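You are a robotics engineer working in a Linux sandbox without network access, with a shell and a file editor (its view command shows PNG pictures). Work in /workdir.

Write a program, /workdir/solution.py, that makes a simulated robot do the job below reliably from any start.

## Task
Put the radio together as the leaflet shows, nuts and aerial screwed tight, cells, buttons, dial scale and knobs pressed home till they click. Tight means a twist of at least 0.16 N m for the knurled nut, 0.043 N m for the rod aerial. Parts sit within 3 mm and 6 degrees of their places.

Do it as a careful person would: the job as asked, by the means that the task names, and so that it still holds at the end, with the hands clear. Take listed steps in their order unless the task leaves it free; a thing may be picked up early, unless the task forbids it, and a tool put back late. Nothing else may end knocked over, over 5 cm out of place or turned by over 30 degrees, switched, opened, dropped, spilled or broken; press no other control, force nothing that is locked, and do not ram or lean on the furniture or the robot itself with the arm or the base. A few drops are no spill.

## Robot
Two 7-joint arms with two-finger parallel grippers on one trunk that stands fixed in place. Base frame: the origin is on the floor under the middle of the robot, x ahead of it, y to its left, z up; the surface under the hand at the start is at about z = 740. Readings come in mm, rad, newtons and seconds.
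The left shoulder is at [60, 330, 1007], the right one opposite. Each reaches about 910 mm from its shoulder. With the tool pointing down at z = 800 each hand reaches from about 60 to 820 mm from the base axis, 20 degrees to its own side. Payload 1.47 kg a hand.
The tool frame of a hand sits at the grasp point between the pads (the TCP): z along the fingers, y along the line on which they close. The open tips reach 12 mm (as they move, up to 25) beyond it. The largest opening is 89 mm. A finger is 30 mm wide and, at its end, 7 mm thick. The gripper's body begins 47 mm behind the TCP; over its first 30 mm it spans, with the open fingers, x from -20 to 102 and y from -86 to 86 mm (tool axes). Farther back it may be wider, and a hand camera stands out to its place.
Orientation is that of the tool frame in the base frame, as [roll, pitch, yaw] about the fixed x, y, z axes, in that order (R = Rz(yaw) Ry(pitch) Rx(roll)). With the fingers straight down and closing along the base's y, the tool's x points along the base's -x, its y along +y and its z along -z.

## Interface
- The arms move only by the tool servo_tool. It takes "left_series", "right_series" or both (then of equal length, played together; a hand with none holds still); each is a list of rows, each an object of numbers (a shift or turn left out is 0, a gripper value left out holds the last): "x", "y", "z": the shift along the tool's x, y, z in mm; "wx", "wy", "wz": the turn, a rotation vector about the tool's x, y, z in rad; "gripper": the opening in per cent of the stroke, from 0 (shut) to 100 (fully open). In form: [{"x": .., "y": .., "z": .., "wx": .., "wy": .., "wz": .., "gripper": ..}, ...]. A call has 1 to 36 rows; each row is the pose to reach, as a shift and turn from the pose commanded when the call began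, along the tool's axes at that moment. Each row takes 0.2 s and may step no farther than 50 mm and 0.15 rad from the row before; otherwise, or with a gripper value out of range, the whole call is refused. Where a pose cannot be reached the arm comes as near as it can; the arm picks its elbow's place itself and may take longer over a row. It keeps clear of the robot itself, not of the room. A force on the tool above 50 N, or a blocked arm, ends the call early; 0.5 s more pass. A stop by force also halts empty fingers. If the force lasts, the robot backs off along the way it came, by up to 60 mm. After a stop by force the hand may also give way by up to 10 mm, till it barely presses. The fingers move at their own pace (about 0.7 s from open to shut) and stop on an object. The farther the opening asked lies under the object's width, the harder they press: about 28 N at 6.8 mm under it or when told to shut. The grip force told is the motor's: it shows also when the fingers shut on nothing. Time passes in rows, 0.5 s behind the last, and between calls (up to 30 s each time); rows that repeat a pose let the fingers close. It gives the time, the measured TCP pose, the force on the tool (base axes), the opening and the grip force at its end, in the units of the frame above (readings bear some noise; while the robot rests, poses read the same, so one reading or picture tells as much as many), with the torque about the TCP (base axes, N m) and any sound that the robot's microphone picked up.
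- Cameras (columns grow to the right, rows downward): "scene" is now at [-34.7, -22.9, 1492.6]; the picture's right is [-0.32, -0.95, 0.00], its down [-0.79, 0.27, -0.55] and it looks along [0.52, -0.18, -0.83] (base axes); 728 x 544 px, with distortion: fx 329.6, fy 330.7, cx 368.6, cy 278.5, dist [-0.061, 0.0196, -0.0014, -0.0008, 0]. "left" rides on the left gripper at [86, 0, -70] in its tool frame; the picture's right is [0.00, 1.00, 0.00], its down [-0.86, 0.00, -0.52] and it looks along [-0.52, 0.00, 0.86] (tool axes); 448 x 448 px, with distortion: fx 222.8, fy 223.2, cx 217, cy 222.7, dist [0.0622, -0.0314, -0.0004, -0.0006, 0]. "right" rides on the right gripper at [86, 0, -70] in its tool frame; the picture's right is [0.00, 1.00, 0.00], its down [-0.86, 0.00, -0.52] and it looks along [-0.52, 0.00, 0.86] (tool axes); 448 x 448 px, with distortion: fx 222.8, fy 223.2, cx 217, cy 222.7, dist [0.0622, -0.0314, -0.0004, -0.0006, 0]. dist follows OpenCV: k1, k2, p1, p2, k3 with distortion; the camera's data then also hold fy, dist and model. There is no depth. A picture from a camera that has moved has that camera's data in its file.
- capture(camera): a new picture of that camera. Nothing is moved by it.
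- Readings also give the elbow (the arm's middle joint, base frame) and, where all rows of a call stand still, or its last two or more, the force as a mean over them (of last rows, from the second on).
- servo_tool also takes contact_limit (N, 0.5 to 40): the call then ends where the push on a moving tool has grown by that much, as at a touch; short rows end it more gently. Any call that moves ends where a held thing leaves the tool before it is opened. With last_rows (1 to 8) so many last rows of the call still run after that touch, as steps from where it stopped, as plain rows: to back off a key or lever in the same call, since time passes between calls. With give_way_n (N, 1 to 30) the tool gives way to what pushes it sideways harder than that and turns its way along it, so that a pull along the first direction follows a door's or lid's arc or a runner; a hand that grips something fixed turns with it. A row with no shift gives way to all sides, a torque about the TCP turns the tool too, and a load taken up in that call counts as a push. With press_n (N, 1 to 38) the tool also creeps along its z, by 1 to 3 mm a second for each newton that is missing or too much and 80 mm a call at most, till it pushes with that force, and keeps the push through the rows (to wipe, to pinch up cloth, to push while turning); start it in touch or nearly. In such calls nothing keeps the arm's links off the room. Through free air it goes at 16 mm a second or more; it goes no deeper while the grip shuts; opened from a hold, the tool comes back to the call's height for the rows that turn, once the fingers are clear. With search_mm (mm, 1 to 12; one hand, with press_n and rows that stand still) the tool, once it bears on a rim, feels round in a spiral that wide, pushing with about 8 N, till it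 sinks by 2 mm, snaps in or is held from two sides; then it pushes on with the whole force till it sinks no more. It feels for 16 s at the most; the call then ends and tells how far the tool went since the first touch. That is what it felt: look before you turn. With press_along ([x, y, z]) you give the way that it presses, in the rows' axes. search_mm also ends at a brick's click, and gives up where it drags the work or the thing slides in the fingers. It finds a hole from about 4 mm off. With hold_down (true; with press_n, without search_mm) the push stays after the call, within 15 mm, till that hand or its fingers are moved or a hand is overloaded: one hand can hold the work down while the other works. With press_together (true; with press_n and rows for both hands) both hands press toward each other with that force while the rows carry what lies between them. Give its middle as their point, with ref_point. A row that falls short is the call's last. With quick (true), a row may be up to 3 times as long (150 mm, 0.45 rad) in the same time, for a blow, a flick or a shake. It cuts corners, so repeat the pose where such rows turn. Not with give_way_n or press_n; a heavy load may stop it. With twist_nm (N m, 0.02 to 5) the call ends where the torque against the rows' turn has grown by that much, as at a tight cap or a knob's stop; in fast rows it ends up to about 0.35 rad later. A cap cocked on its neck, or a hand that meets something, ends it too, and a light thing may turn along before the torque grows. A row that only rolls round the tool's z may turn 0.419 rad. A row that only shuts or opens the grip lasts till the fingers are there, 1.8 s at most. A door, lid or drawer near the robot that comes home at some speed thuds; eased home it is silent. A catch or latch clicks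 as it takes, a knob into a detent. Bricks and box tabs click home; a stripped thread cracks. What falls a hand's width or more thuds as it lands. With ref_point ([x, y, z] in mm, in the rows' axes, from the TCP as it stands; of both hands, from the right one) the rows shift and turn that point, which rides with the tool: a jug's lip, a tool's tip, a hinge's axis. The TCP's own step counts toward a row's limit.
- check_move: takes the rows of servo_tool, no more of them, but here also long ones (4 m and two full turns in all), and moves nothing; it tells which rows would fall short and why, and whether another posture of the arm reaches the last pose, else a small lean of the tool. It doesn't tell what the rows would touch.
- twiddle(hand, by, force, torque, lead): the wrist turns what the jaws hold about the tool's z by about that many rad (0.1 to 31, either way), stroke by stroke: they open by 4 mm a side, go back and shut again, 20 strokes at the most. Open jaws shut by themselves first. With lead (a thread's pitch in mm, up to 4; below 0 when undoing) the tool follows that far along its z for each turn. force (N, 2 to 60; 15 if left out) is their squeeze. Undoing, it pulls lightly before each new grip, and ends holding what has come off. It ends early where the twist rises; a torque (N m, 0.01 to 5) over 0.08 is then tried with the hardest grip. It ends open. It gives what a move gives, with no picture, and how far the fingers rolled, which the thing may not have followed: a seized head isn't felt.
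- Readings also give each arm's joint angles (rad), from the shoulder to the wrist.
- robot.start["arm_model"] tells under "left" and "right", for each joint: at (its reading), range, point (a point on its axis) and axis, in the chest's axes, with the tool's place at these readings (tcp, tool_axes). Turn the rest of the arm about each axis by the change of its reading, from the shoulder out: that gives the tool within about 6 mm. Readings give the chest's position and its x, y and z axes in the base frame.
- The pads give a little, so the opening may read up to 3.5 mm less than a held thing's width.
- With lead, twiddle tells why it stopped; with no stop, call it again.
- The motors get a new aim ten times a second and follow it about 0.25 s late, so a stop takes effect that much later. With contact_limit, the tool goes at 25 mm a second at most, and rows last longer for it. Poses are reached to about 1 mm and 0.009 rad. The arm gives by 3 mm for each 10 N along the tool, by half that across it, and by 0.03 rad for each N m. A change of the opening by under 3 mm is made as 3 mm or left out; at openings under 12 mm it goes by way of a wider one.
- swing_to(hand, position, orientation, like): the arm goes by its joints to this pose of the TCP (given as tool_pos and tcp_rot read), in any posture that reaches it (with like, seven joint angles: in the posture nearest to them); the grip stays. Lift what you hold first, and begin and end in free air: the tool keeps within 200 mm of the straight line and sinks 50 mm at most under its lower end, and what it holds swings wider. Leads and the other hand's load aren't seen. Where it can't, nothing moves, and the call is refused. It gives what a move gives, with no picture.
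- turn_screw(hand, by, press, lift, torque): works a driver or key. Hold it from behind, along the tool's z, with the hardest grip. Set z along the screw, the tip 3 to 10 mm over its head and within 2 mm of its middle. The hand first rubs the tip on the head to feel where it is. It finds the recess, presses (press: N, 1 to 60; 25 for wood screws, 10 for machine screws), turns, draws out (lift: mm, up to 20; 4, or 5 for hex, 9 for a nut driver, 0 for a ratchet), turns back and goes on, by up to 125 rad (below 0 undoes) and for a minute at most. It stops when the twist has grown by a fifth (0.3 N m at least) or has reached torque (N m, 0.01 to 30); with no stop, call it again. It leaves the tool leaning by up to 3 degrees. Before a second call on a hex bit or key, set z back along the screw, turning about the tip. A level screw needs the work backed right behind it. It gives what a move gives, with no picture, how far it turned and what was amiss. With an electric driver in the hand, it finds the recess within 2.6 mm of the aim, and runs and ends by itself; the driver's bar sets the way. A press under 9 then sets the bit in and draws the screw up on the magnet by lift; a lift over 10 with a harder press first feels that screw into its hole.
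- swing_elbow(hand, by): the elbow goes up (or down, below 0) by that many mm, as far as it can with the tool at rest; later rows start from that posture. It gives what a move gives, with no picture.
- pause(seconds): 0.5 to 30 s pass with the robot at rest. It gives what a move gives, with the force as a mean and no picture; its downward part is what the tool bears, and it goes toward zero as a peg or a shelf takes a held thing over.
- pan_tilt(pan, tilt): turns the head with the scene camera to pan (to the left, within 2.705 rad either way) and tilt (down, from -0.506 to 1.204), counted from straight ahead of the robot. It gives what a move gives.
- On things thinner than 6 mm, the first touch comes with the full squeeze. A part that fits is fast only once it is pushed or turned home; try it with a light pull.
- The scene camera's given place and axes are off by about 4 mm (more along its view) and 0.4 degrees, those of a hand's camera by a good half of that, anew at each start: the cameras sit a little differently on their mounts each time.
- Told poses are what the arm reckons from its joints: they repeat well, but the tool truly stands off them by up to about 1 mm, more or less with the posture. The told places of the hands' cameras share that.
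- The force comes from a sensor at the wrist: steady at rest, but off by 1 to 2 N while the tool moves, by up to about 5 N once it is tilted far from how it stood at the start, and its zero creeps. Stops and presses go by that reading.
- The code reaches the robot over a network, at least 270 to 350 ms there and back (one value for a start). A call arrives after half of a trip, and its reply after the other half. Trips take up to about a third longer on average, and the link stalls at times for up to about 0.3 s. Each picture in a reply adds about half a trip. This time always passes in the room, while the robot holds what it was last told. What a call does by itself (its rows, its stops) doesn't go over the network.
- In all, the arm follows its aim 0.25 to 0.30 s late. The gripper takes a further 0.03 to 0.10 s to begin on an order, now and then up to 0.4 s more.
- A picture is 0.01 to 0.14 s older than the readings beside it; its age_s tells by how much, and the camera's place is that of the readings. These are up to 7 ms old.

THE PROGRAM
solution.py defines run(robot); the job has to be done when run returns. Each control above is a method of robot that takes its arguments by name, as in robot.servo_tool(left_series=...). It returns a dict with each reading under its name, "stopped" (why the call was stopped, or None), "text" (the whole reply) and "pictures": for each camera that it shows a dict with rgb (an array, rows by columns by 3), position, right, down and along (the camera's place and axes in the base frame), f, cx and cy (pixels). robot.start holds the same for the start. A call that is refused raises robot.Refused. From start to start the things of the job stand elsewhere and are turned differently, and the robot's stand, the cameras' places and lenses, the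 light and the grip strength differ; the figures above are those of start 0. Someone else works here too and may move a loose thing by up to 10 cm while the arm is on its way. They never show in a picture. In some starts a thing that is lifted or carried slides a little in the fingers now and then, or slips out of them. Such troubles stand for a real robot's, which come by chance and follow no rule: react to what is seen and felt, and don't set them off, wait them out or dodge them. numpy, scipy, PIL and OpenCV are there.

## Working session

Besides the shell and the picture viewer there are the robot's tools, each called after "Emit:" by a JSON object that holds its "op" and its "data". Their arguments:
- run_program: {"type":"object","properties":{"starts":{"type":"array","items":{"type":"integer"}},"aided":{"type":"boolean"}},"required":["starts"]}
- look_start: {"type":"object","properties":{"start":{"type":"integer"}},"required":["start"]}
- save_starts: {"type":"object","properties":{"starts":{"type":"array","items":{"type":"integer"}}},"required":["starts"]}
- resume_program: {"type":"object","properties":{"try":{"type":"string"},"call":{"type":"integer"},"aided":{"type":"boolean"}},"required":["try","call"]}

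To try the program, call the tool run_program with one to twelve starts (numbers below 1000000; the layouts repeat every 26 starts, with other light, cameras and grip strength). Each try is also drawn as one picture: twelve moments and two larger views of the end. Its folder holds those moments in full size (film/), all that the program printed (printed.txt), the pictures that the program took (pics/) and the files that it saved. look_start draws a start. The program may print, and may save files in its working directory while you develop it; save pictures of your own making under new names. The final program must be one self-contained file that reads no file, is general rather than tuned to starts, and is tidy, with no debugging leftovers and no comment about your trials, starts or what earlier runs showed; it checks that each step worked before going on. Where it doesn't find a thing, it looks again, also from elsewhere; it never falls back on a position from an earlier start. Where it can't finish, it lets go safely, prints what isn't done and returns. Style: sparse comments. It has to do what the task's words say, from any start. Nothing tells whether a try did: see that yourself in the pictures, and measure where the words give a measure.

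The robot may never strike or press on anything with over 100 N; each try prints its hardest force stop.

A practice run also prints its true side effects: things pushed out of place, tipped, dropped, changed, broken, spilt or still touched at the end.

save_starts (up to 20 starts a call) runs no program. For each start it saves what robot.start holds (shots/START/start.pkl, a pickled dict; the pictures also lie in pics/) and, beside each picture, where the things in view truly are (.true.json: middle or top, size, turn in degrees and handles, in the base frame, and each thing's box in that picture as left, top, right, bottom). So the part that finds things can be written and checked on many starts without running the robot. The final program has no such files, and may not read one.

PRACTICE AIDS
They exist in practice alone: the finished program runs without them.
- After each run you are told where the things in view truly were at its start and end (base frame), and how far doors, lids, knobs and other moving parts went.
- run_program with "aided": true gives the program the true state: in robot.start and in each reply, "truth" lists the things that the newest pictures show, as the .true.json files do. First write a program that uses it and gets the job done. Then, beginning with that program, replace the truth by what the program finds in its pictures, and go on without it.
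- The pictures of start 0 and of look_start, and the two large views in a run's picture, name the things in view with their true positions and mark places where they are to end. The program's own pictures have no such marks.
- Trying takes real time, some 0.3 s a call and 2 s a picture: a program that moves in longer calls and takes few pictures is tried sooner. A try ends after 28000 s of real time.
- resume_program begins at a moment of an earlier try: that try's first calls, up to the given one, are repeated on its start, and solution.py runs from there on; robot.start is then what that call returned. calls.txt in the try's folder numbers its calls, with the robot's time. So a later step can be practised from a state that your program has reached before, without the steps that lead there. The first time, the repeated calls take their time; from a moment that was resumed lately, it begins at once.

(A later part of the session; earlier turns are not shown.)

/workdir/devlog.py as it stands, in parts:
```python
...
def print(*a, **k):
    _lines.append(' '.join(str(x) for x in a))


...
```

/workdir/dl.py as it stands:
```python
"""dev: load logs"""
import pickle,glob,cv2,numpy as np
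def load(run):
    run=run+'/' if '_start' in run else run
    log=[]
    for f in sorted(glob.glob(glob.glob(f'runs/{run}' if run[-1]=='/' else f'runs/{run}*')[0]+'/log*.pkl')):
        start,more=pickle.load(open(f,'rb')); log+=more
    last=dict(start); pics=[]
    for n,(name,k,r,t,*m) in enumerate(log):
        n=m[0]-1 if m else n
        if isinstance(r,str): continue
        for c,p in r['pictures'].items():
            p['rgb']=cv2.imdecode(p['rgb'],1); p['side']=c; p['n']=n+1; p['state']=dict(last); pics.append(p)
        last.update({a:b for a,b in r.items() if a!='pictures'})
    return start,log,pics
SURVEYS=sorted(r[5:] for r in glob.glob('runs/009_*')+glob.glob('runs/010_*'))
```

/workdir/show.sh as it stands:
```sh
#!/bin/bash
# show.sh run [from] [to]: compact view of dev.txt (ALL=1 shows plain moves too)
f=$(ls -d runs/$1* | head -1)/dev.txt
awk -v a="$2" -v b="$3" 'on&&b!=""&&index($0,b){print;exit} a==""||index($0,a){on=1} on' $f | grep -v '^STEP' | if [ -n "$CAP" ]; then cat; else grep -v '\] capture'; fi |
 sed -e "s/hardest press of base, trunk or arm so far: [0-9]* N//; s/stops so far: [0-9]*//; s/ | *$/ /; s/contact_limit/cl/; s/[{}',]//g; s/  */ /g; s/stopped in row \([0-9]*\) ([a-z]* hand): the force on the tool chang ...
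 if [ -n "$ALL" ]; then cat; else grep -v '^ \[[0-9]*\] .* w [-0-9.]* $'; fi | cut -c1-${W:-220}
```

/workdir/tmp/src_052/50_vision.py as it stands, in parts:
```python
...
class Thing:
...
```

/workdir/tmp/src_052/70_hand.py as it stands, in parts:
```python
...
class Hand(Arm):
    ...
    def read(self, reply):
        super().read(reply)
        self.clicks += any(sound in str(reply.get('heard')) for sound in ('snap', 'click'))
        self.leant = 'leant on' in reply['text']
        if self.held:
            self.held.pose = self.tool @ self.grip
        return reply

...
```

View /workdir/tmp/a.png

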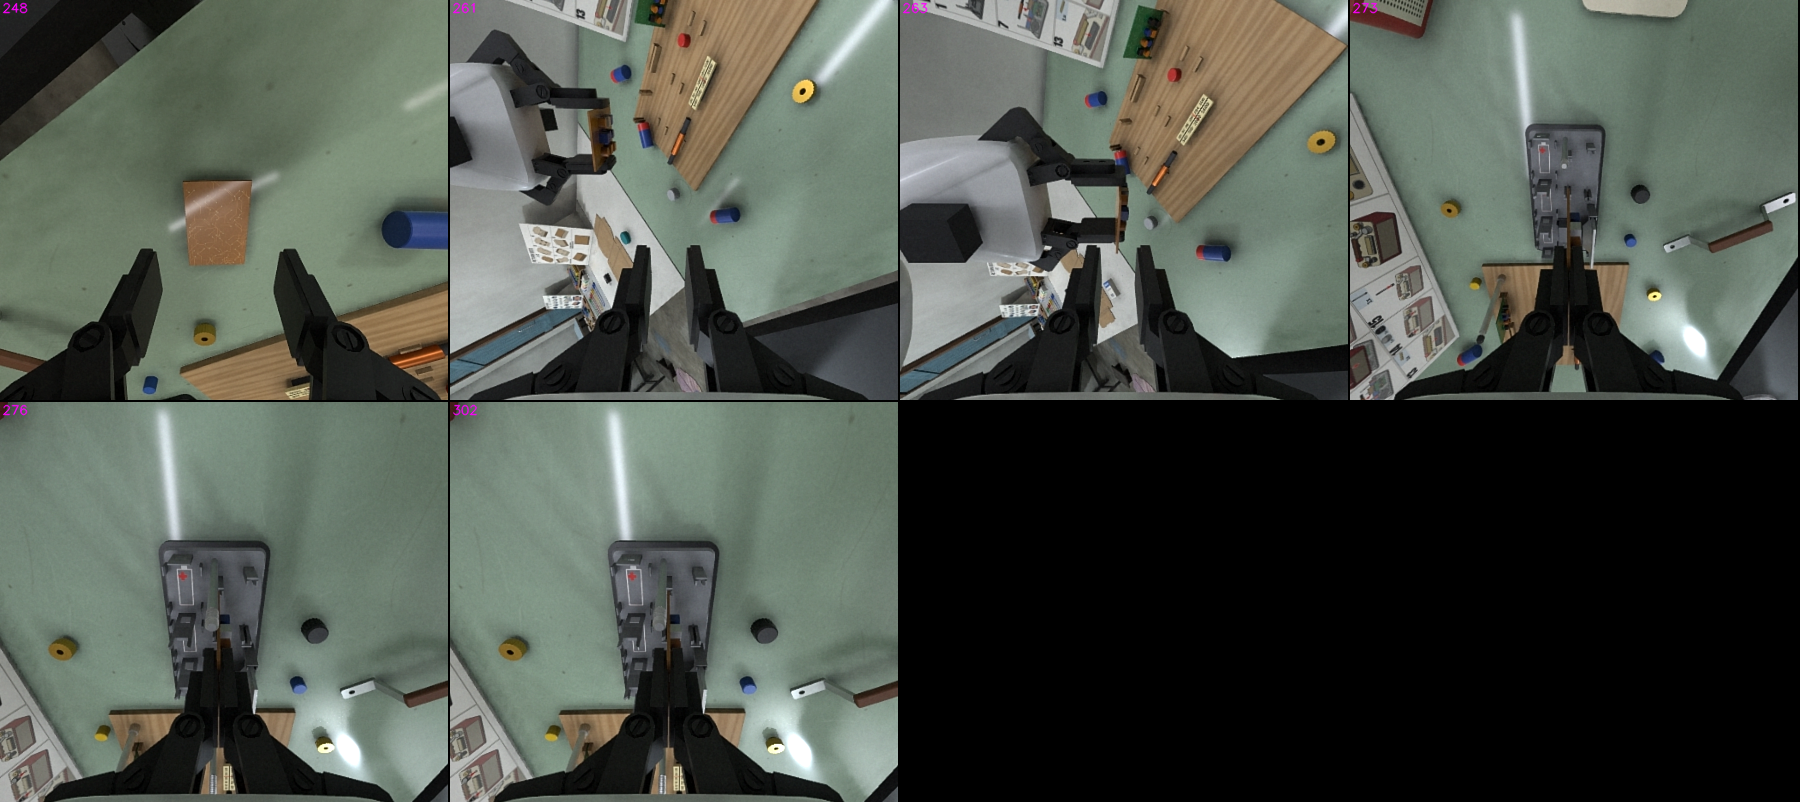

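```bash
cd /workdir && cat dz.py | head -60; cat > tmp/t1.py <<'E'
import pickle,glob,numpy as np,sys
np.set_printoptions(precision=1,suppress=True,linewidth=200)
import os
print(os.listdir('runs/053_start104'))
E
python3 tmp/t1.py; sed -n 150,200p devlog.py
```

```text
"""dev: load the sources and logs"""
import time,json,sys,glob,pickle
for _f in sorted(glob.glob('src/*.py')): exec(compile(open(_f).read(),_f,'exec'))
import dl
from PIL import Image
np.set_printoptions(precision=2,suppress=True,linewidth=200)
class FakeRobot:
    class Refused(Exception): pass
    def __init__(s,start): s.start=start
def views_of(run,sel=None):
    start,log,pics=dl.load(run); r=FakeRobot(start); arms={s:Arm(r,s) for s in ('left','right')}; vs=[]
    for p in pics[:sel]:
        if p['side']=='scene': continue
        a=arms[p['side']]; a.read(p['state']); v=View(a,p); v.n=p['n']; vs.append(v)
    return arms,vs
NAMES={'radio chassis':'chassis','transformer':'transformer','square speaker':'speaker','amplifier board':'amplifier','tuner board':'tuner','ferrite rod':'rod','radio cabinet':'cabinet','control panel':'panel','carrying handle':'handle','radio cell':'cell','knurled nut':'nut','red band button':'red button','yellow band button':'yellow button','blue band button':'blue button'}
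def truth(s):
    out=[]
    for c in ('scene','right','left'):
        for t in json.load(open(f'shots/{s%26}/pics/000_{c}.true.json'))['things']:
            k=(NAMES.get(t['name'],t['name']),tuple(t['centre']),t['yaw'],t['tilt'])
            if k not in out: out.append(k)
    return out
def truth_things(s,flat=True):
    out=[]
    for kind,c,yaw,tilt in truth(s):
        if flat and abs(tilt-(90 if kind=='speaker' else 0))>3.5: continue
        th=Thing(kind); R=turn(Z,yaw); th.pose=pose(c)@R@pose(-th.shape.middle); out.append(th)
    return out
def overlay(v,things,s=3,gain=1.2,pad=8,others=(),whole=False,rotate=False):
    u=[v.project(apply(t.pose,t.shape.edge[v.visible_edges(t.shape,t.pose,[o for o in (*things,*others) if o is not t])])) for t in things]
    u=np.concatenate(u) if u else np.zeros((0,2))
    if whole or not len(u): a,b=np.array([0,0]),np.array([448,400])
    else: a=np.maximum(u.min(0).astype(int)-pad,0); b=np.minimum(u.max(0).astype(int)+pad,448)
    if s>20: s=s/max(b-a)
    im=cv2.resize(v.rgb[a[1]:b[1],a[0]:b[0]],None,fx=s,fy=s,interpolation=cv2.INTER_CUBIC); im=np.clip(im*gain,0,255).astype(np.uint8)
    for q in ((u-a+.5)*s-.5): cv2.circle(im,tuple(np.round(q*16).astype(int).tolist()),int(min(12,4+3*s)),(0,255,255),-1,cv2.LINE_AA,4)
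    return im[::-1,::-1] if rotate else im
def sheet(ims,out='tmp/a.png',width=1800):
    x=y=h=0;W=np.zeros((6000,width,3),np.uint8)
    for im in ims:
        im=im[:,:width]
        if x+im.shape[1]>width: x=0;y+=h+2;h=0
        W[y:y+im.shape[0],x:x+im.shape[1]]=im; x+=im.shape[1]+2;h=max(h,im.shape[0])
    Image.fromarray(W[:y+h]).save(out)
def label(im,text):
    im=np.ascontiguousarray(im); cv2.putText(im,str(text),(2,12),0,.42,(255,0,255),1,cv2.LINE_AA); return im
def replay(run,ns):
    """views with the world and mount as they were when each was taken"""
    start,log,pics=dl.load(run); r=FakeRobot(start); w=World(); arms={s:Hand(r,s,w) for s in('left','right')}; vs=[]
    arms['left'].other,arms['right'].other=arms['right'],arms['left']
    for p in pics:
        a=arms[p['side']]
        if p['n'] in ns or a.cast is None:
            a.read(p['state']); v=View(a,p); v.n=p['n']
            if p['n'] in ns:
                vs.append(v); a.mount=p['mount']
                for t,(k,T,m) in zip(w.things,p['things']): t.pose,t.mounted=T,m
                if w.things[0].pose is not None: w.table=w.things[0].pose[:2,3]+(36,-263)
                if w.things[2].mounted and w.things[2].pose is None: w.things[4].shape=shape_of('case')
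['film', 'log6.pkl', 'dev.txt', 'calls.txt', 'solution.py', 'log2.pkl', 'records.pkl', 'printed.txt', 'log1.pkl', 'log5.pkl', 'log4.pkl', 'pics', 'log.pkl', 'log7.pkl', 'log3.pkl', 'film.png', 'states.pkl']
    except _Stop:
        pass
    except Exception:
        print('\n'.join(l for l in _tb.format_exc().split('\n')[-14:] if '^^' not in l)); _say(_tb.format_exc()[-120:])
    finally:
        open('dev.txt', 'w').write('\n'.join(_lines) + '\n')
        _say(sum(s.done for s in JOB.steps), 'done;', ' / '.join(l[:70] for l in _lines if ': the ' in l[:20] and 'DROPPED' not in globals() or l.startswith('Not'))[:400], '; real', round(_time.time() - t), 'cpu', round(_time.process_time() - c), 'MB', __import__('resource').getrusage(0).ru_maxrss // 1024, 'calls', LOG.n, 'in calls', round(sum(l[3] for l in LOG.log)))
        for k in range(0, len(LOG.log) + 1, 400):
            _pickle.dump(({a: b for a, b in LOG.start.items() if a != 'pictures'}, LOG.log[k:k + 400]), open(f'log{k // 400 or ""}.pkl', 'wb'))
        _pickle.dump(RECORDS, open('records.pkl', 'wb'))
        _pickle.dump(({a: b for a, b in LOG.start.items() if a != 'pictures'}, STATES), open('states.pkl', 'wb'))
```

```bash
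cd /workdir && cat dl.py; cat > tmp/t1.py <<'E'
import pickle,numpy as np
exec(open('dz.py').read())
st,log=pickle.load(open('runs/053_start104/log.pkl','rb'))
for name,k,q,t,n in log:
    if 246<=n<=280 and isinstance(q,dict):
        tr=[t for t in (q.get('truth') or []) if isinstance(t,dict) and 'amplifier' in t.get('name','')]
        s=''
        if name=='capture':
            p=list(q['pictures'].values())[0]
            T=[T for kk,T,m in p['things'] if kk=='amplifier'][0]
            s=(Thing('amplifier',T).middle, T[:3,0],T[:3,2])
        print(n,name,q.get('left_gripper_width'),q.get('right_gripper_width'),q.get('left_force'),q.get('right_force'),[(t['centre'],t['yaw'],t['tilt']) for t in tr],s)
E
python3 tmp/t1.py; cat src/70_hand.py
```

```text
"""dev: load logs"""
import pickle,glob,cv2,numpy as np
def load(run):
    run=run+'/' if '_start' in run else run
    log=[]
    for f in sorted(glob.glob(glob.glob(f'runs/{run}' if run[-1]=='/' else f'runs/{run}*')[0]+'/log*.pkl')):
        start,more=pickle.load(open(f,'rb')); log+=more
    last=dict(start); pics=[]
    for n,(name,k,r,t,*m) in enumerate(log):
        n=m[0]-1 if m else n
        if isinstance(r,str): continue
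        for c,p in r['pictures'].items():
            p['rgb']=cv2.imdecode(p['rgb'],1); p['side']=c; p['n']=n+1; p['state']=dict(last); pics.append(p)
        last.update({a:b for a,b in r.items() if a!='pictures'})
    return start,log,pics
SURVEYS=sorted(r[5:] for r in glob.glob('runs/009_*')+glob.glob('runs/010_*'))
246 capture None None None None [([301.0, -31.0, 744.0], -120.0, 90)] (array([300.  , -30.  , 745.15]), array([0.5 , 0.87, 0.  ]), array([ 0.87, -0.5 ,  0.  ]))
247 servo_tool 62.1 86.1 [0.0, -0.6, -0.1] [0.5, -0.2, -0.1] [([301.0, -31.0, 744.0], -120.0, 90)] 
248 capture None None None None [([301.0, -31.0, 744.0], -120.0, 90)] (array([300.  , -30.  , 745.15]), array([0.5 , 0.87, 0.  ]), array([ 0.87, -0.5 ,  0.  ]))
249 servo_tool 62.1 86.1 [-0.1, -0.6, -0.3] [0.4, -0.2, -0.2] [([301.0, -31.0, 744.0], -120.0, 90)] 
250 servo_tool 62.1 86.1 [0.1, -0.4, 0.2] [0.4, 0.0, -0.1] [([301.0, -31.0, 744.0], -120.0, 90)] 
251 servo_tool 44.1 86.1 [0.1, -0.3, 0.1] [0.4, -0.1, -0.1] [([301.0, -31.0, 744.0], -120.0, 90)] 
252 servo_tool 44.1 86.1 [0.0, -0.4, -0.5] [0.5, 0.0, 0.0] [([300.0, -31.0, 784.0], -120.0, 90)] 
253 servo_tool 44.1 86.1 [-0.2, -0.5, -0.6] [0.5, 0.0, 0.0] [([299.0, -30.0, 848.0], -120.0, 90)] 
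254 swing_to 44.1 86.1 [-0.5, -2.4, 1.7] [0.0, 0.1, 0.2] [([451.0, -40.0, 959.0], 118.0, 130)] 
255 servo_tool 44.1 19.5 [-0.6, -2.5, 1.3] [0.2, -0.2, 0.1] [([451.0, -39.0, 959.0], 118.0, 130)] 
256 servo_tool 44.1 19.5 [-0.5, -2.6, 1.4] [0.1, -0.2, 0.0] [([451.0, -40.0, 959.0], 118.0, 130)] 
257 swing_to 44.1 19.5 [-0.4, -2.4, 1.5] [0.0, 1.5, -0.2] [([451.0, -39.0, 959.0], 118.0, 130)] 
258 swing_to 44.1 19.5 [-0.5, -2.4, 1.5] [0.7, 2.9, 2.9] [([451.0, -39.0, 959.0], 118.0, 130)] 
259 capture None None None None [([451.0, -39.0, 959.0], 118.0, 130)] (array([450.2 , -40.29, 960.63]), array([ 0.5 , -0.86, -0.  ]), array([-0.66, -0.39,  0.64]))
260 swing_to 44.1 19.5 [-0.5, -2.3, 1.3] [0.8, 2.9, 3.0] [([451.0, -39.0, 959.0], 118.0, 130)] 
261 capture None None None None [([451.0, -40.0, 959.0], 118.0, 130)] (array([450.2 , -40.29, 960.63]), array([ 0.5 , -0.86, -0.  ]), array([-0.66, -0.39,  0.64]))
262 swing_to 44.1 19.5 [-0.4, -2.1, 1.3] [0.5, 2.8, 2.7] [([451.0, -39.0, 959.0], 118.0, 130)] 
263 capture None None None None [([451.0, -39.0, 959.0], 118.0, 130)] (array([450.2 , -40.29, 960.63]), array([ 0.5 , -0.86, -0.  ]), array([-0.66, -0.39,  0.64]))
264 pause 44.1 19.5 [-0.5, -2.1, 1.4] [0.7, 2.7, 2.6] [([451.0, -39.0, 959.0], 118.0, 130)] 
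265 servo_tool 44.1 19.5 [-0.6, -2.3, 1.5] [0.8, 2.6, 2.8] [([451.0, -40.0, 959.0], 118.0, 130)] 
266 servo_tool 44.1 19.5 [-0.6, -2.3, 1.5] [0.6, 2.6, 2.6] [([450.0, -40.0, 959.0], 118.0, 130)] 
267 servo_tool 44.1 1.5 [-0.4, -2.2, 1.6] [0.6, 2.7, 2.5] [([450.0, -40.0, 959.0], 118.0, 130)] 
268 servo_tool 60.9 1.5 [-0.5, -2.2, 1.6] [0.6, 2.7, 2.7] [([451.0, -39.0, 959.0], 118.0, 129)] 
269 servo_tool 60.9 1.5 [-0.4, -2.5, 1.6] [0.5, 2.7, 2.7] [([451.0, -39.0, 959.0], 118.0, 129)] 
270 swing_to 60.9 1.5 [0.2, -0.4, -0.1] [1.1, 2.9, 2.6] [([450.0, -39.0, 959.0], 118.0, 129)] 
271 swing_to 60.9 1.5 [0.2, -0.5, -0.2] [0.3, -0.3, 0.1] [([549.0, -326.0, 916.0], 90.0, 176)] 
272 servo_tool 60.9 1.5 [0.1, -0.5, -0.1] [0.1, 0.1, -0.2] [([549.0, -325.0, 903.0], 90.0, 176)] 
273 capture None None None None [([549.0, -325.0, 903.0], 90.0, 176)] (array([ 548.92, -322.27,  903.26]), array([-0.01, -1.  , -0.  ]), array([-0., -0.,  1.]))
274 servo_tool 60.9 1.5 [0.1, -0.6, -0.1] [0.1, 0.1, 0.4] [([549.0, -325.0, 898.0], 90.0, 176)] 
275 servo_tool 60.9 1.5 [0.2, -0.5, -0.1] [0.5, -0.3, 0.1] [([549.0, -325.0, 819.0], 90.0, 176)] 
276 capture None None None None [([549.0, -325.0, 818.0], 90.0, 176)] (array([ 549.25, -321.87,  818.56]), array([-0.01, -1.  , -0.  ]), array([-0., -0.,  1.]))
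277 servo_tool 60.9 1.5 [0.2, -0.4, -0.2] [0.4, 0.2, 0.2] [([549.0, -325.0, 816.0], 90.0, 176)] 
278 servo_tool 60.9 1.5 [0.2, -0.5, -0.2] [-0.1, -0.3, 0.7] [([550.0, -325.0, 811.0], 90.0, 176)] 
279 servo_tool 60.9 1.5 [0.3, -0.5, -0.1] [0.1, 0.0, 0.8] [([550.0, -325.0, 811.0], 90.0, 176)] 
280 servo_tool 60.9 1.5 [0.2, -0.4, -0.2] [0.0, -0.1, 0.1] [([549.0, -325.0, 814.0], 90.0, 176)] 
# ---------------------------------------------------------------- hands

Hold = collections.namedtuple('Hold', 'cost hand tool part width opening')


def upward(tool):
    """The way out of a grip that is closest to straight up."""
    return unit(Z - tool[:3, 1] * tool[2, 1])


class Hand(Arm):
    """An arm that knows the table: it keeps clear of things, looks at them and carries them."""

    def __init__(self, robot, side, world):
        self.world, self.held, self.grip, self.held_width, self.other = world, None, None, 0, None
        self.clicks, self.tare, self.askew = 0, np.zeros(3), False
        super().__init__(robot, side)
        self.park = tool_pose((300, 430, 1060), 20) if side == 'left' else tool_pose((330, -640, 1060), -30)

    def read(self, reply):
        super().read(reply)
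        self.clicks += any(sound in str(reply.get('heard')) for sound in ('snap', 'click'))
        self.leant = 'leant on' in reply['text']
        if self.held:
            self.held.pose = self.tool @ self.grip
        return reply

    def solve(self, targets, near=None, slack=0.15):
        """As for an arm, without the postures in which the wrist or the forearm would meet something."""
        angles, strain = super().solve(targets, near, slack)
        _, axes, points = self.forward(angles)
        low = np.flatnonzero(np.isfinite(strain) & (points[:, 5, 2] < TABLE + 270))
        for back, aside in ((0, -20), (0, 20), (80, 0), (160, 0)) if len(low) else ():
            room = self.world.distances(points[low, 5] - axes[low, 4] * back + axes[low, 5] * aside, self.world.besides(self.held))
            strain[low[room < 70 - 60 * slack]] = np.inf
        return angles, strain

    def body(self):
        return [Thing('hand', self.tool, shape) for shape in (fingers(round(max(self.width, 0))), WRIST)]

    def surroundings(self, *without):
        return self.world.besides(self.held, *without) + (self.other.body() if self.other.held else [])

    def clearance(self, poses, opening=None, ignore=(), limit=30.0):
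        shapes = fingers(round(max(self.width, 0) if opening is None else opening)), WRIST
        points = [shape.face for shape in shapes] + [shape.corners for shape in shapes]
        if self.held and opening is None:
            points += [apply(self.grip, self.held.shape.face[:800]), apply(self.grip, self.held.shape.corners)]
        points, things = np.concatenate(points).astype(np.float32), self.surroundings(*ignore)
        for T in poses:
            if limit > -2:
                limit = self.world.clearance(apply(T, points), things, limit)
        return limit

    def check_load(self, reply):
        if self.held and (self.width < self.held_width - max(1.0, min(4, self.held_width / 2)) or 'left the' in str(reply['stopped'])):
            self.call('pause', seconds=0.8)
            kind, self.held_width, self.askew = self.held.kind, self.width, self.width > 1
            self.held = self.held if self.askew else None
            raise Trouble(f'the {kind} has {"turned in" if self.askew else "slipped out of"} the {self.side} hand')

    def check(self, reply):
        """Whether a free move got to its end; raises where it met something or the load is gone."""
        self.check_load(reply)
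        if reply['stopped'] and 'left the' not in reply['stopped']:
            raise Trouble(f'the {self.side} hand was stopped: {reply["stopped"]}')
        return not reply['stopped']

    def glide(self, *targets, step=30, opening=None):
        poses = [T for A, B in zip((self.aim, *targets), targets) for T in between(A, B, step, 0.12)]
        if not self.check(self.servo(poses, opening)):
            self.check(self.servo(between(self.aim, targets[-1], step, 0.12), opening))

    def approach(self, target, opening=None):
        """A straight move that feels its way where room gets short."""
        poses = [self.aim, *between(self.aim, target)]
        room = [self.clearance([T], opening, limit=7) for T in poses]
        tight = next((k for k, free in enumerate(room) if free < room[0] - 2), None)
        if tight is None:
            return self.glide(target, step=35, opening=opening)
        print('  tight', np.round(room))  # dev
        self.glide(poses[tight - 1], opening=opening)
        if self.touch(target, 6) > 3:
            self.glide(poses[tight - 1])
            raise Trouble(f'the {self.side} hand met something on its way')

    def creep(self, target):
        """A short move, with the arm's lag made up for."""
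        if gap(self.aim, target)[0] > 12:
            raise Trouble('the place has moved away under the hand')
        self.glide(target, step=3)
        miss = step_between(self.tool, target) * (1, 1, 0, 0, 0, 0)
        if np.linalg.norm(miss) > 0.55:
            self.glide(nudged(self.aim, 0.8 * miss))

    def open_to(self, opening):
        if abs(self.width - opening) > 1.5:
            self.servo([self.aim], opening)

    def posture(self, target):
        """Joint angles for a pose, near the present ones where that strains the arm no more than need be."""
        (fresh, fresh_strain), (near, near_strain) = self.solve(target, None, 0.28), self.solve(target, self.joints, 0.28)
        if np.isinf(min(fresh_strain[0], near_strain[0])):
            raise Trouble(f'the {self.side} hand cannot reach {target[:3, 3].round()}')
        return near[0] if near_strain[0] < fresh_strain[0] + 0.5 else fresh[0]

    def raised(self, T, joints, height):
        """The pose lifted to a height and moved in or out as far as reach asks, with its joint angles."""
        if T[2, 3] >= height:
            return T, joints
        inward = (self.shoulder - T[:3, 3]) * (1, 1, 0)
        inward = unit(inward) * np.sign(np.linalg.norm(inward) - 450)
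        poses = [shifted(T, Z * (height - T[2, 3]) + inward * d) for d in (0, 15, 30, 50, 80, 120)]
        angles, strain = self.solve(poses, joints)
        best = np.argmin(strain + 0.1 * np.arange(len(poses)))
        return poses[best], angles[best]

    def route(self, target, goal, height):
        """The poses and joint angles by which to swing to a target at a height, and the tool's path through them."""
        (A, start), (B, end) = stops = [self.raised(self.tool, self.joints, height), self.raised(target, goal, height)]
        middle = self.forward((start + end)[None] / 2)[0][0]
        if np.linalg.norm((middle - (A + B) / 2)[:3, 3]) > 110:
            stops.insert(1, self.raised(middle, (start + end) / 2, height))
        angles = [np.linspace(a, b, 3 + int(np.abs(b - a).max() * 5 + gap(S, T)[0] / 25)) for (S, a), (T, b) in zip(stops, stops[1:])]
        return stops, self.forward(np.concatenate(angles))[0]

    def go(self, target):
        """Moves to a pose in free air, over whatever stands in the way."""
        goal = self.posture(target)
        if not self.other.held and np.linalg.norm(self.other.tool[:3, 3] - target[:3, 3]) < 500 and target is not self.park:
            self.other.rest()
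        margin = min(12, self.clearance([self.tool, target]) - 1.5)
        if np.abs(goal - self.joints).max() < 0.5 and self.clearance(between(self.tool, target)) > margin:
            return self.approach(target)
        routes = []
        for height in range(870, 1100, 30):
            ((A, _), *stops), path = self.route(target, goal, height)
            B, room = stops[-1][0], self.clearance(path)
            if room > 5:
                spare = min(room - 22, self.clearance(between(self.tool, A, 15) + between(B, target, 15)) - margin)
            else:
                spare, stops, path = -99, stops[-1:], []
            routes.append((spare + height / 50, A, B, stops, path))
            if spare > 0:
                break
        _, A, B, stops, path = max(routes, key=lambda route: route[0])
        spare > 0 or print('  UNFREE', [round(route[0] - 17.4 - 0.6 * k) for k, route in enumerate(routes)])  # dev
        if A is not self.tool:
            self.approach(A)
        if self.held and self.held.kind in ROUND + ROLLERS and len(path):
            # A part that rolls is carried gently: flung from a swing, it could leave the table.
            self.glide(*path[1:-1], B)
            print('  carried', len(path), round(gap(self.tool, B)[0], 1), (stops[-1][1] - self.joints).round(2))  # dev
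            stops = [(T, joints) for T, joints in stops[-1:] if np.abs(joints - self.joints).max() > 0.25 or gap(self.tool, T)[0] > 2.5]
        try:
            for T, joints in stops:
                self.check(self.swing(T, joints))
        except Refusal:
            self.glide(*path[1:-1], B)
        if B is not target:
            self.approach(target)

    def rest(self):
        if gap(self.tool, self.park)[0] > 20:
            self.go(self.park)

    def look(self, target=None):
        if target is not None:
            self.go(target)
        view = View(self, self.robot.capture(camera=self.side)['pictures'][self.side])
        self.tool = view.tool
        if self.held:
            self.held.pose = self.tool @ self.grip
        return view

    def viewpoints(self, point, distance, pitches, ignore):
        """Reachable poses with the point in the clear half of the picture, the handiest first, each with its line of sight."""
        poses = [tool_pose(point, a, p) @ pose(-MOUNT[:3, 3] - distance * unit(np.array([-0.38, 0, 1]))) for p in pitches for a in range(0, 360, 30)]
        angles, strain = self.solve(poses)
        cost = strain + 0.08 * np.abs(angles - self.joints).max(1)
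        for k in np.argsort(cost)[:np.isfinite(cost).sum()]:
            eye = (poses[k] @ MOUNT)[:3, 3]
            blocked = any(thing.shape.hides(apply(inv(thing.pose), [point]), apply(inv(thing.pose), eye))[0] for thing in self.world.besides(*ignore))
            if not blocked and self.clearance([poses[k]]) > 15:
                yield poses[k], unit(eye - point)

    def look_round(self, point, distance, count, ignore, pitches=(0, 25, 50)):
        """Yields a growing list of pictures of a point, each from another side."""
        views, sights = [], []
        for _ in range(count):
            options = self.viewpoints(point, distance, pitches, ignore)
            target, sight = next(((T, s) for T, s in options if all(s @ other < 0.91 for other in sights)), (None, Z))
            if target is not None or not views:
                views.append(self.look(target))
                sights.append(sight)
                yield views

    def best_hold(self, offers, near=None, suits=None, ignore=()):
        """The best of (cost, tool pose, part pose, width) that is in reach, has room for the fingers and has not failed twice, or None."""
        if not offers:
            return None
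        angles, strain = self.solve([offer[1] for offer in offers])
        costs = strain + [cost + (self.world.doubt * RANDOM.random() if near is None else min(sum(gap(near, tool)), 40) / 16) for cost, tool, _, _ in offers]
        failed = np.array([sum(np.less(gap(offer[1], T), (8, 18)).all() for T in self.world.failures) for offer in offers])
        costs += np.where(failed < 2, 2.0 * failed, np.inf)
        best, least = None, np.inf
        for k in np.argsort(costs)[:200]:
            if costs[k] >= least:
                break
            _, tool, part, width = offers[k]
            if suits and not suits(inv(tool) @ part, width):
                continue
            for play in (18, 10, 6):
                opening = min(width + play, STROKE)
                way = [shifted(tool, upward(tool) * d) for d in (6, 18, 36, 60)]
                room = self.clearance(way, opening, ignore, 2.5 * self.clearance([tool], opening, ignore, 1.2))
                cost = costs[k] + (18 - play) / 12 + (3 - room) / 2 + 8 * (room < 0.5)
                if room > -2 and cost < least and np.isfinite(self.solve(way[-1], angles[k])[1][0]):
                    best, least = Hold(cost, self, tool, part, width, opening), cost
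                if room > 2.5:
                    break
        return best

    def touch(self, target, force, step=5.0):
        """Moves slowly in a straight line till a touch; returns how far short of the target it ended.

        A stop that leaves no force on the tool counts only once the hand gets no farther."""
        way, self.tare, short = unit(target[:3, 3] - self.aim[:3, 3]), self.force, np.inf
        while True:
            reply = self.servo(between(self.aim, target, step), contact_limit=force)
            self.check_load(reply)
            before, short = short, (target[:3, 3] - self.tool[:3, 3]) @ way
            if self.leant:
                return np.inf
            if not reply['stopped'] or short < 2.5 or short > before - 1.5 or (self.tare - self.force) @ way > 1.5:
                return short

    def push_way(self):
        """The way to press for a plumb force, since the arm gives outward under load."""
        return unit(0.4 * unit((self.shoulder - self.aim[:3, 3]) * (1, 1, 0)) - Z)

    def bear_down(self, poses, force):
        return self.servo(poses, press_n=force, press_along=(self.push_way() @ self.aim[:3, :3]).tolist())

    def ease_off(self):
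        """Takes back a push, which outlasts its call."""
        for _ in range(4):
            if self.force[2] > 2.5:
                self.servo([shifted(self.aim, -(0.55 * self.force[2] + 1) * self.push_way())])

    def close_on(self, thing, hold):
        """Shuts the fingers, which centre and square the part between them; they may ride over a board's edges and take its components."""
        self.servo([self.aim] * 2, 0)
        if not min(hold.width - 3.5, 15 if thing.kind in BOARDS else STROKE) < self.width < hold.width + 2.5:
            raise Trouble(f'the fingers found {self.width} mm, not the {thing.kind}')
        grip = inv(hold.tool) @ hold.part
        miss = step_between(np.eye(4), inv(self.tool) @ hold.tool) * (1, 0, 1, 0, 1, 0)
        self.held, self.grip, self.held_width = thing, nudged(np.eye(4), miss) @ grip, self.width
        thing.pose = self.tool @ self.grip

    def lift(self):
        """Lifts what the fingers have closed on, after a light pull where it might be fast to the radio."""
        start, up, thing = self.aim, upward(self.aim), self.held
        if self.world.ground(thing.middle, thing.kind) > ALOFT:
            self.glide(shifted(start, up * 4))
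            print('  pull', self.tare[2] - self.force[2])  # dev
            if self.tare[2] - self.force[2] > (3.7 if thing.kind in ('cabinet', 'panel') else 2.4):
                self.glide(start)
                self.let_go(self.width + 5)
                self.glide(shifted(start, up * 50))
                raise Stuck(f'the {thing.kind} is fast to the radio')
        self.glide(*(shifted(start, up * height) for height in (4, 12, 40)))

    def let_go(self, opening):
        self.held, self.askew = None, False
        self.servo([self.aim] * 2, opening)
```

```bash
cd /workdir && sed -n 60,100p dz.py; grep -n "COMPONENTS" -A3 src/30_parts.py | head -30; grep -n "def ways_down" -A28 src/80_steps.py; grep -n "def meetings" -A22 src/80_steps.py; grep -n "UPS" src/30_parts.py; python3 ov.py 053_start104 448 259 261:amplifier 259:amplifier
```

```text
                if w.things[2].mounted and w.things[2].pose is None: w.things[4].shape=shape_of('case')
    return w,arms,vs
def restore(run,key):
    start,states=pickle.load(open(f'runs/{run}/states.pkl','rb')); s=states[key]; job=Job(FakeRobot(start)); things=job.world.things; job.world.table=s['table']
    for th,(_,T,m,q) in zip(things,s['things']): th.pose,th.mounted,th.quality=T,m,q
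    if job.world.first('cabinet').mounted: job.world.first('chassis').shape=shape_of('case')
    for st,k in zip(job.steps,s['steps']): st.thing=things[k]
    for h in job.hands: h.__dict__.update(s['hands'][h.side]); h.held=None if h.held is None else things[h.held]; h.read(s['last'])
    return job
111:COMPONENTS = {'amplifier': ((0, 35, 'navy'), (-11, 46, 'navy'), (11, 24, 'copper')),
112-              'tuner': ((5.5, 35.5, 'navy'), (-5.5, 35.5, 'copper'), (-16.5, 24.5, 'copper'), (16.5, 35.5, 'dark'))}
113-# The ways in which a part can lie on the table, each as its direction that then points up.
114-UPS = {'transformer': (Z, X, -X, Y, -Y), 'speaker': (Z, -Z, np.array([0, 0.74, -0.67])), 'amplifier': (Y, -Y), 'tuner': (Y, -Y),
75:def ways_down(thing, grip):
76-    """The ways to set a held part down, best upright, each with its cost, the part's pose when let go and its pose at rest."""
77-    tool, ways = inv(grip), []
78-    y, tips = tool[:3, 1], apply(tool, box(-15.2, 15.2, -9, 9, 20, 24.5))
79-    for up, lean in itertools.product(UPS[thing.kind], (0, -10, 10, -20, 20, -32, 32)):
80-        if abs(up @ y) < 0.45 and (abs(lean) <= 20 or thing.kind in CAPS and up is Z):
81-            rest = align(up, Z)
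82-            R = align(rest @ rot(y * lean * DEG) @ unit(up - y * (up @ y)), Z) @ rest
83-            if -30 <= np.arctan2(R[2] @ tool[:3, 0], -R[2] @ tool[:3, 2]) / DEG <= 60:
84-                T = grounded(thing, R)
85-                drop = max(0, -apply(T, tips)[:, 2].min() + 0.5)
86-                cost = (1 - up[2]) * (0.2 if thing.kind in PASSED else 6) + abs(lean) / 15 + drop / 1.5
87-                ways.append((cost, shifted(T, Z * drop), grounded(thing, rest)))
88-    return sorted(ways, key=lambda way: way[0])
89-
90-
91-def loose_offers(thing):
92-    """Ways to pick a part up as it lies, with the fingers' low corner just over the ground or, for a thin part, on it."""
93-    offers, ground = [], lowest(thing)
94-    for S, (middle, axis, width, depth), sign in itertools.product(SYMMETRY.get(thing.kind, [np.eye(4)]), PINCHES[thing.kind], SIDES):
95-        part = thing.pose @ S
96-        if thing.kind in BOARDS and middle[1] and part[2, 1] > -0.9:
97-            continue  # its components do not face up
98-        middle, y = apply(part, middle), sign * part[:3, :3] @ axis
99-        if abs(y[2]) > 0.45 or sign < 0 and thing.kind in ROUND or thing.kind in ROLLERS and axis is X and part[2, 2] < 0.99:
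100-            continue
101-        down, thin = unit(y * y[2] - Z), middle[2] < ground + 3
102-        for (degrees, shift), reach in itertools.product([(0, 0), (0, 9), (0, -9)] + ([] if thin else [(20, 0), (35, 0), (50, 0), (-12, 0), (-25, 0)]), {depth, 2.4}):
103-            R, pitch = np.c_[np.cross(y, down), y, down] @ rot(Y * degrees * DEG), abs(degrees) * DEG
142:def meetings(step, seatings, grip, width):
143-    """The ways in which the right hand can join the left on a part: the cost, the hold and the part's symmetric turn."""
144-    left = apply(inv(grip), np.r_[WRIST.face, fingers(round(width + 16)).face[::2], fingers(round(width)).face[::2]])
145-    right = WRIST, fingers(round(step.width)), fingers(round(step.width + 18))
146-    return [(cost, hold, S) for cost, hold in seatings for S in SYMMETRY.get(step.kind, [np.eye(4)])[::1 + 2 * (step.kind in ROUND)]
147-            if all(shape.distance(apply(inv(S @ hold), left)).min() > 4 for shape in right)]
148-
149-
114:UPS = {'transformer': (Z, X, -X, Y, -Y), 'speaker': (Z, -Z, np.array([0, 0.74, -0.67])), 'amplifier': (Y, -Y), 'tuner': (Y, -Y),
```

View /workdir/tmp/a.png

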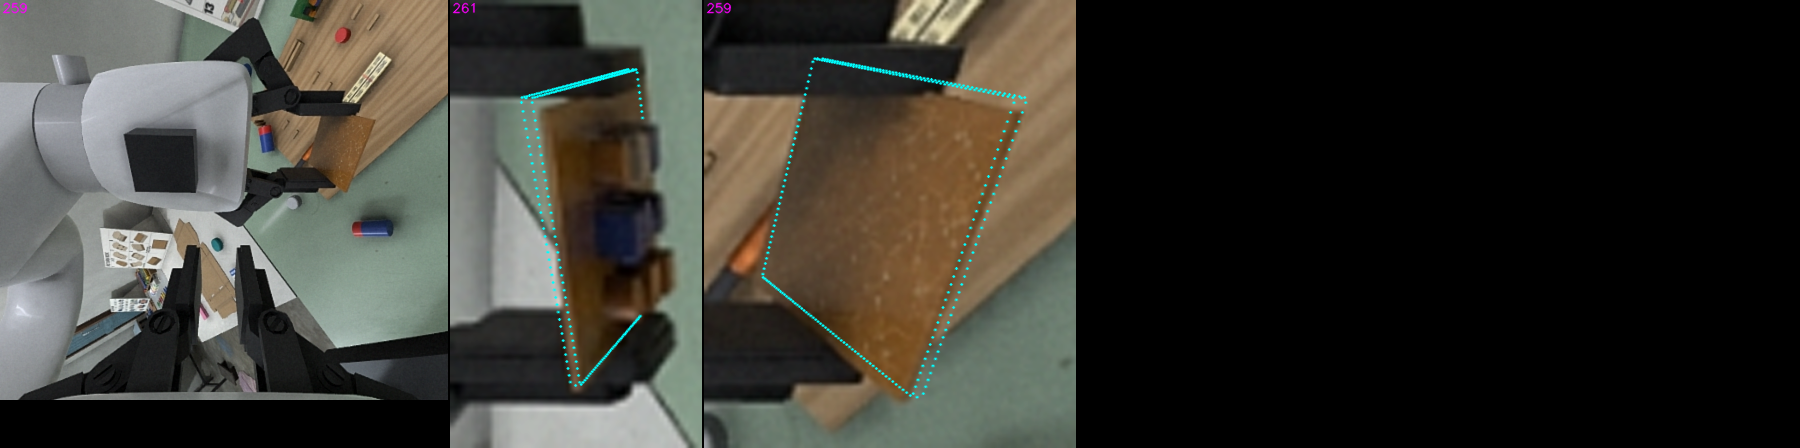

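```bash
cd /workdir && W=150 ALL=1 ./show.sh 053_start109 "DROP rod" "not where" | grep -v "swing" | head -60; grep -n "^def grounded" -A6 src/*.py; grep -n "^def tool_pose" -A6 src/*.py; sed -n 113,120p src/30_parts.py
```

```text
 DROP rod [7.16 9.94 150.09]
 [616] 1131.6 servo r 2 g21 [426.4 -293.2 912.9] F [-0.8 0.1 -0.2] w 20.7 
 [617] 1132.9 servo r 1 g0 [426.4 -293.2 912.9] F [-0.8 0.1 -0.3] w 0.0 
rod: test drop
 [618] 1134.3 servo r 2 [426.0 -293.1 959.9] F [-0.9 0.2 -0.2] w 0.0 
 [620] 1138.3 servo r 2 [463.1 -235.7 921.0] F [-0.9 0.3 0.1] w 0.0 
 locate rod True 0.42 [427.12 -296.4 773.08] moved [-2.15 -2.67 12.19] tilt 8.4 BARE
 [622] 1141.4 servo r 4 [425.3 -299.1 933.6] F [-1.3 0.1 -0.1] w 0.0 
 locate rod False
 locate rod False
 [634] 1163.3 servo r 7 [460.0 -674.1 990.7] F [-0.5 -0.2 -0.2] w 0.0 
 [640] 1172.8 servo r 8 [619.8 -295.9 979.9] F [-0.7 0.0 -0.1] w 0.0 
 locate rod False
 locate rod False
 locate rod False
 locate rod False
 [662] 1207.9 servo r 1 [592.3 -552.7 866.2] F [-0.9 0.0 0.5] w 0.0 
 locate rod False
 [664] 1210.2 servo r 2 [592.7 -552.6 930.8] F [-0.8 0.1 0.2] w 0.0 
 [666] 1215.2 servo r 2 [703.6 -488.4 865.8] F [-1.1 0.1 0.1] w 0.0 
 locate rod False
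 [668] 1217.1 servo r 1 [703.5 -489.1 899.0] F [-0.9 0.0 -0.5] w 0.0 
 locate rod True 0.38 [427.35 -296.61 772.36] moved [10.26 -5.06 11.47] tilt 0.0 BARE
 locate rod False
 locate rod False
 [675] 1235.1 servo r 1 [426.1 -288.5 934.5] F [-1.1 -0.1 0.3] w 0.0 
 locate rod False
 locate rod True 0.36 [427.08 -296.59 772.97] moved [-2.19 -2.86 12.07] tilt 7.6 BARE
 fetch rod 
 [679] 1248.1 servo l 1 g30 [299.9 430.0 1060.2] F [0.8 0.5 -0.6] w 29.9 
 [684] 1257.3 servo l 1 [376.0 -176.3 899.3] F [1.2 0.4 -1.4] w 29.9 
 [686] 1261.0 servo l 2 [406.8 -247.4 848.5] F [0.9 0.5 -0.9] w 29.9 
 locate rod False
 locate rod False
 [688] 1264.9 servo l 2 [406.6 -246.9 899.4] F [0.9 0.7 -1.5] w 29.9 
 locate rod True 0.42 [427.05 -296.37 772.66] moved [-0.02 0.22 11.77] tilt 7.8 BARE
 locate rod True 0.4 [427.32 -296.41 773.06] moved [0.24 0.18 12.17] tilt 7.8 BARE
 tight [7. 7. 7. 7. 7. 7. 7. 7. 5. 0.]
 [699] 1293.8 servo l 3 [413.7 -294.9 853.6] F [1.0 0.5 -1.5] w 29.9 
 [700] 1296.3 servo l 4 cl: 6 [403.3 -299.3 840.1] F [1.4 1.4 0.8] w 29.9 
 locate rod False
 [702] 1304.4 servo l 1 g31 [410.8 -302.0 820.9] F [1.9 1.0 -0.3] w 29.9 
 [703] 1306.5 servo l 6 cl: 5 [417.0 -300.8 804.3] F [0.9 0.8 -0.5] w 29.9 TOUCH 6
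 [704] 1308.0 servo l 3 cl: 5 [416.8 -299.9 804.1] F [1.2 0.7 -0.5] w 29.9 TOUCH 3
 [705] 1309.4 servo l 1 [411.0 -302.3 819.8] F [1.4 0.7 -1.1] w 29.9 
rod: the left hand met something over the rod
 [706] 1311.2 servo l 3 [403.1 -290.0 900.5] F [0.8 0.7 -1.1] w 29.9 
 radio 0.53 [-1.23 -3.97 0.13 -2.06]
 [713] 1325.8 servo r 3 [427.4 -290.3 934.8] F [-0.8 -0.2 0.3] w 0.0 
 locate rod False
 locate rod True 0.47 [426.87 -300.6 773.07] moved [-0.44 -4.18 12.05] tilt 8.3 BARE
 fetch rod 
 [720] 1345.4 servo l 1 [367.0 -196.8 873.3] F [0.9 0.5 -1.0] w 29.9 
 [722] 1347.2 servo l 1 [366.3 -196.7 899.6] F [1.2 0.9 -1.6] w 29.9 
 [724] 1350.4 servo l 2 [398.2 -265.4 848.0] F [1.0 0.3 -1.3] w 29.9 
 locate rod False
 locate rod False
 [726] 1354.3 servo l 2 [398.8 -265.6 900.7] F [1.3 1.0 -1.3] w 29.9 
 locate rod True 0.44 [421.63 -303.35 757.12] moved [-5.24 -2.75 -3.9] tilt 0.0 BARE
 locate rod True 0.39 [426.96 -300.38 772.92] moved [0.09 0.22 11.9] tilt 0.0 BARE
src/80_steps.py:70:def grounded(thing, R):
src/80_steps.py-71-    """The pose with these axes that puts a part's middle over the origin and its lowest point level with it."""
src/80_steps.py-72-    return pose(-R @ thing.shape.middle * (1, 1, 0) - Z * (thing.shape.corners @ R[2]).min(), R)
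src/80_steps.py-73-
src/80_steps.py-74-
src/80_steps.py-75-def ways_down(thing, grip):
src/80_steps.py-76-    """The ways to set a held part down, best upright, each with its cost, the part's pose when let go and its pose at rest."""
src/40_arm.py:21:def tool_pose(p, azimuth=0, pitch=0):
src/40_arm.py-22-    """Fingers down, the camera toward the azimuth, and the fingers pitched that way."""
src/40_arm.py-23-    return pose(p) @ turn(Z, azimuth) @ turn(Y, -pitch) @ pose(R=DOWN)
src/40_arm.py-24-
src/40_arm.py-25-
src/40_arm.py-26-def between(A, B, step=10.0, angle=0.1):
src/40_arm.py-27-    """The poses of a straight move, without the first."""
# The ways in which a part can lie on the table, each as its direction that then points up.
UPS = {'transformer': (Z, X, -X, Y, -Y), 'speaker': (Z, -Z, np.array([0, 0.74, -0.67])), 'amplifier': (Y, -Y), 'tuner': (Y, -Y),
       'cell': (Z, X), 'rod': (Z,), 'cabinet': (Z, Y, -Y), 'panel': (Z,), 'handle': (Z, Y, -Y, -Z), 'dial scale': (Z, -Z), 'aerial': (X, -X),
       **dict.fromkeys((*CAPS, 'nut'), (Z, X, -X, -Z))}


@functools.lru_cache(None)
def shape_of(kind):
```

```bash
cd /workdir && W=130 ALL=1 ./show.sh 053_start109 "DROP rod" "not where" | grep -B8 -A16 -m1 "has turned"
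```

```text
 tight [5. 1. 1.]
 [740] 1389.1 servo r 1 g31 [417.3 -308.3 843.9] F [-0.6 -0.4 -0.2] w 30.8 
 [741] 1390.8 servo r 4 cl: 6 [416.3 -300.3 826.1] F [-0.7 -0.3 0.0] w 30.8 
 [742] 1393.2 servo r 6 cl: 5 [420.9 -298.0 801.9] F [-0.1 0.3 0.3] w 30.8 TOUCH 6
 [743] 1394.5 servo r 1 cl: 5 [421.3 -298.5 801.6] F [-0.8 0.1 0.4] w 30.8 TOUCH 1
 [744] 1396.2 servo r 2 g0 [421.0 -298.0 803.8] F [-0.8 0.4 3.6] w 10.0 
 [745] 1397.3 servo r 1 [419.7 -299.0 806.0] F [-1.0 -0.7 3.0] w 2.7 
 [746] 1399.1 pause r seconds: 0.8 [419.6 -298.9 805.8] F [-1.0 -0.4 3.1] w 2.7 
rod: the rod has turned in the right hand
 [747] 1401.0 servo r 4 [418.5 -299.5 919.6] F [-0.6 -0.4 -5.9] w 1.5 
 [748] 1406.4 servo r 21 [325.8 59.7 871.5] F [-0.2 -0.4 -5.7] w 1.5 
 carried 22 1.6 [0.35 -0.02 -0.38 -0.01 0.11 0.03 -0.08]
 [749] 1408.0 swing r [325.4 60.2 870.0] F [-0.7 -0.5 -5.7] w 1.5 
 [750] 1409.3 servo r 2 [326.4 60.5 809.7] F [0.9 -0.3 0.4] w 1.2 
 [751] 1411.0 pause r seconds: 0.8 [325.3 59.8 809.1] F [-0.6 -0.3 -0.1] w 1.2 
rod: the rod has turned in the right hand
 [752] 1412.7 servo r 4 [325.2 60.0 918.0] F [-0.8 -0.6 -0.7] w 1.2 
 [753] 1414.7 servo r 4 [325.3 60.0 805.4] F [-0.9 -1.1 0.1] w 1.2 
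 [754] 1415.8 servo r 1 [327.7 63.6 802.2] F [-4.3 -3.4 23.5] w 1.5 
 [755] 1417.1 servo r 14 cl: 2.5 [327.8 63.5 802.7] F [1.1 -0.5 1.4] w 1.2 TOUCH 2
 [756] 1418.5 servo r 14 cl: 2.5 [325.7 62.1 802.2] F [-0.2 -0.4 0.6] w 1.2 TOUCH 3
 [757] 1420.0 servo r 2 g17 [325.8 62.4 803.5] F [-1.5 -0.8 2.6] w 16.8 
 [758] 1421.5 servo r 3 [325.5 62.4 877.3] F [-0.7 -0.5 0.0] w 16.8 
 [759] 1423.7 swing r [416.0 -275.3 1006.9] F [-0.9 -0.7 0.1] w 16.8 
 [761] 1427.1 swing r [436.9 -295.1 1006.9] F [-0.7 -0.5 0.0] w 16.8 
```

```bash
cd /workdir && W=130 CAP=1 ./show.sh 053_start121 "DROP aerial" "nowhere" | head -12; cat > tmp/t1.py <<'E'
import pickle,numpy as np,glob
for run in ('053_start121','053_start117','053_start105'):
  last=None
  for f in sorted(glob.glob(f'runs/{run}/log*.pkl')):
    st,log=pickle.load(open(f,'rb'))
    for name,k,q,t,n in log:
        if isinstance(q,dict):
            tr=[(t['centre'],t['tilt']) for t in (q.get('truth') or []) if isinstance(t,dict) and 'aerial' in t.get('name','')]
            if tr and name=='capture' and (last is None or np.linalg.norm(np.subtract(tr[0][0],last[0][0]))>6) and n<1500: print(run,n,tr); last=tr
E
python3 tmp/t1.py | head -30; grep -n "'aerial'" src/30_parts.py src/80_steps.py
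```

```text
 DROP aerial [132.33 122.77 113.46]
 [1921] 3841.3 servo r 2 g17 [506.9 -263.8 962.3] F [-0.1 0.1 -0.8] w 16.3 heard: thud
aerial: test drop
 [1926] capture right
 locate aerial True 0.47 [502.5 -266.13 794.3] moved [-1.92 0.46 44.3] tilt 0.0 
 [1928] capture right
 locate aerial False
 [1931] capture right
 locate aerial False
 [1934] capture right
 [1936] capture right
 [1938] capture right
src/30_parts.py:89:    'aerial': [(lathe((4.2, 101.4), (4.2, 106.6), (3.2, 108.6), sides=16), 'dark'),
src/30_parts.py:99:HOMES = {'amplifier': pose((-14, 87, 8)), 'tuner': pose((62, 87, 8)), 'aerial': pose((122, 88, 8)), 'dial scale': pose((14, -36, 16))}
src/30_parts.py:103:ROUND, ROLLERS, TWO_WAY = (*CAPS, 'nut', 'aerial'), ('cell', 'rod'), ('chassis', 'cabinet', 'dial scale')
src/30_parts.py:115:       'cell': (Z, X), 'rod': (Z,), 'cabinet': (Z, Y, -Y), 'panel': (Z,), 'handle': (Z, Y, -Y, -Z), 'dial scale': (Z, -Z), 'aerial': (X, -X),
src/80_steps.py:17:PASSED = ('speaker', *BOARDS, 'handle', 'dial scale', 'aerial')
src/80_steps.py:29:    'nut': [((0, 0, 8.5), Y, 22, 5)], 'dial scale': [((0, 0, 1.75), X, 68, 3), ((0, 0, 1.75), Y, 18, 3)], 'aerial': [((0, 0, 27), Y, 9, 6)],
src/80_steps.py:62:        Step('aerial', 'panel', pose((44, 29, 11.3)), 9, holding((0, 0, 50), 9, (0,)), 7.7, 'screw', 5, spins(Z, 12))]
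```

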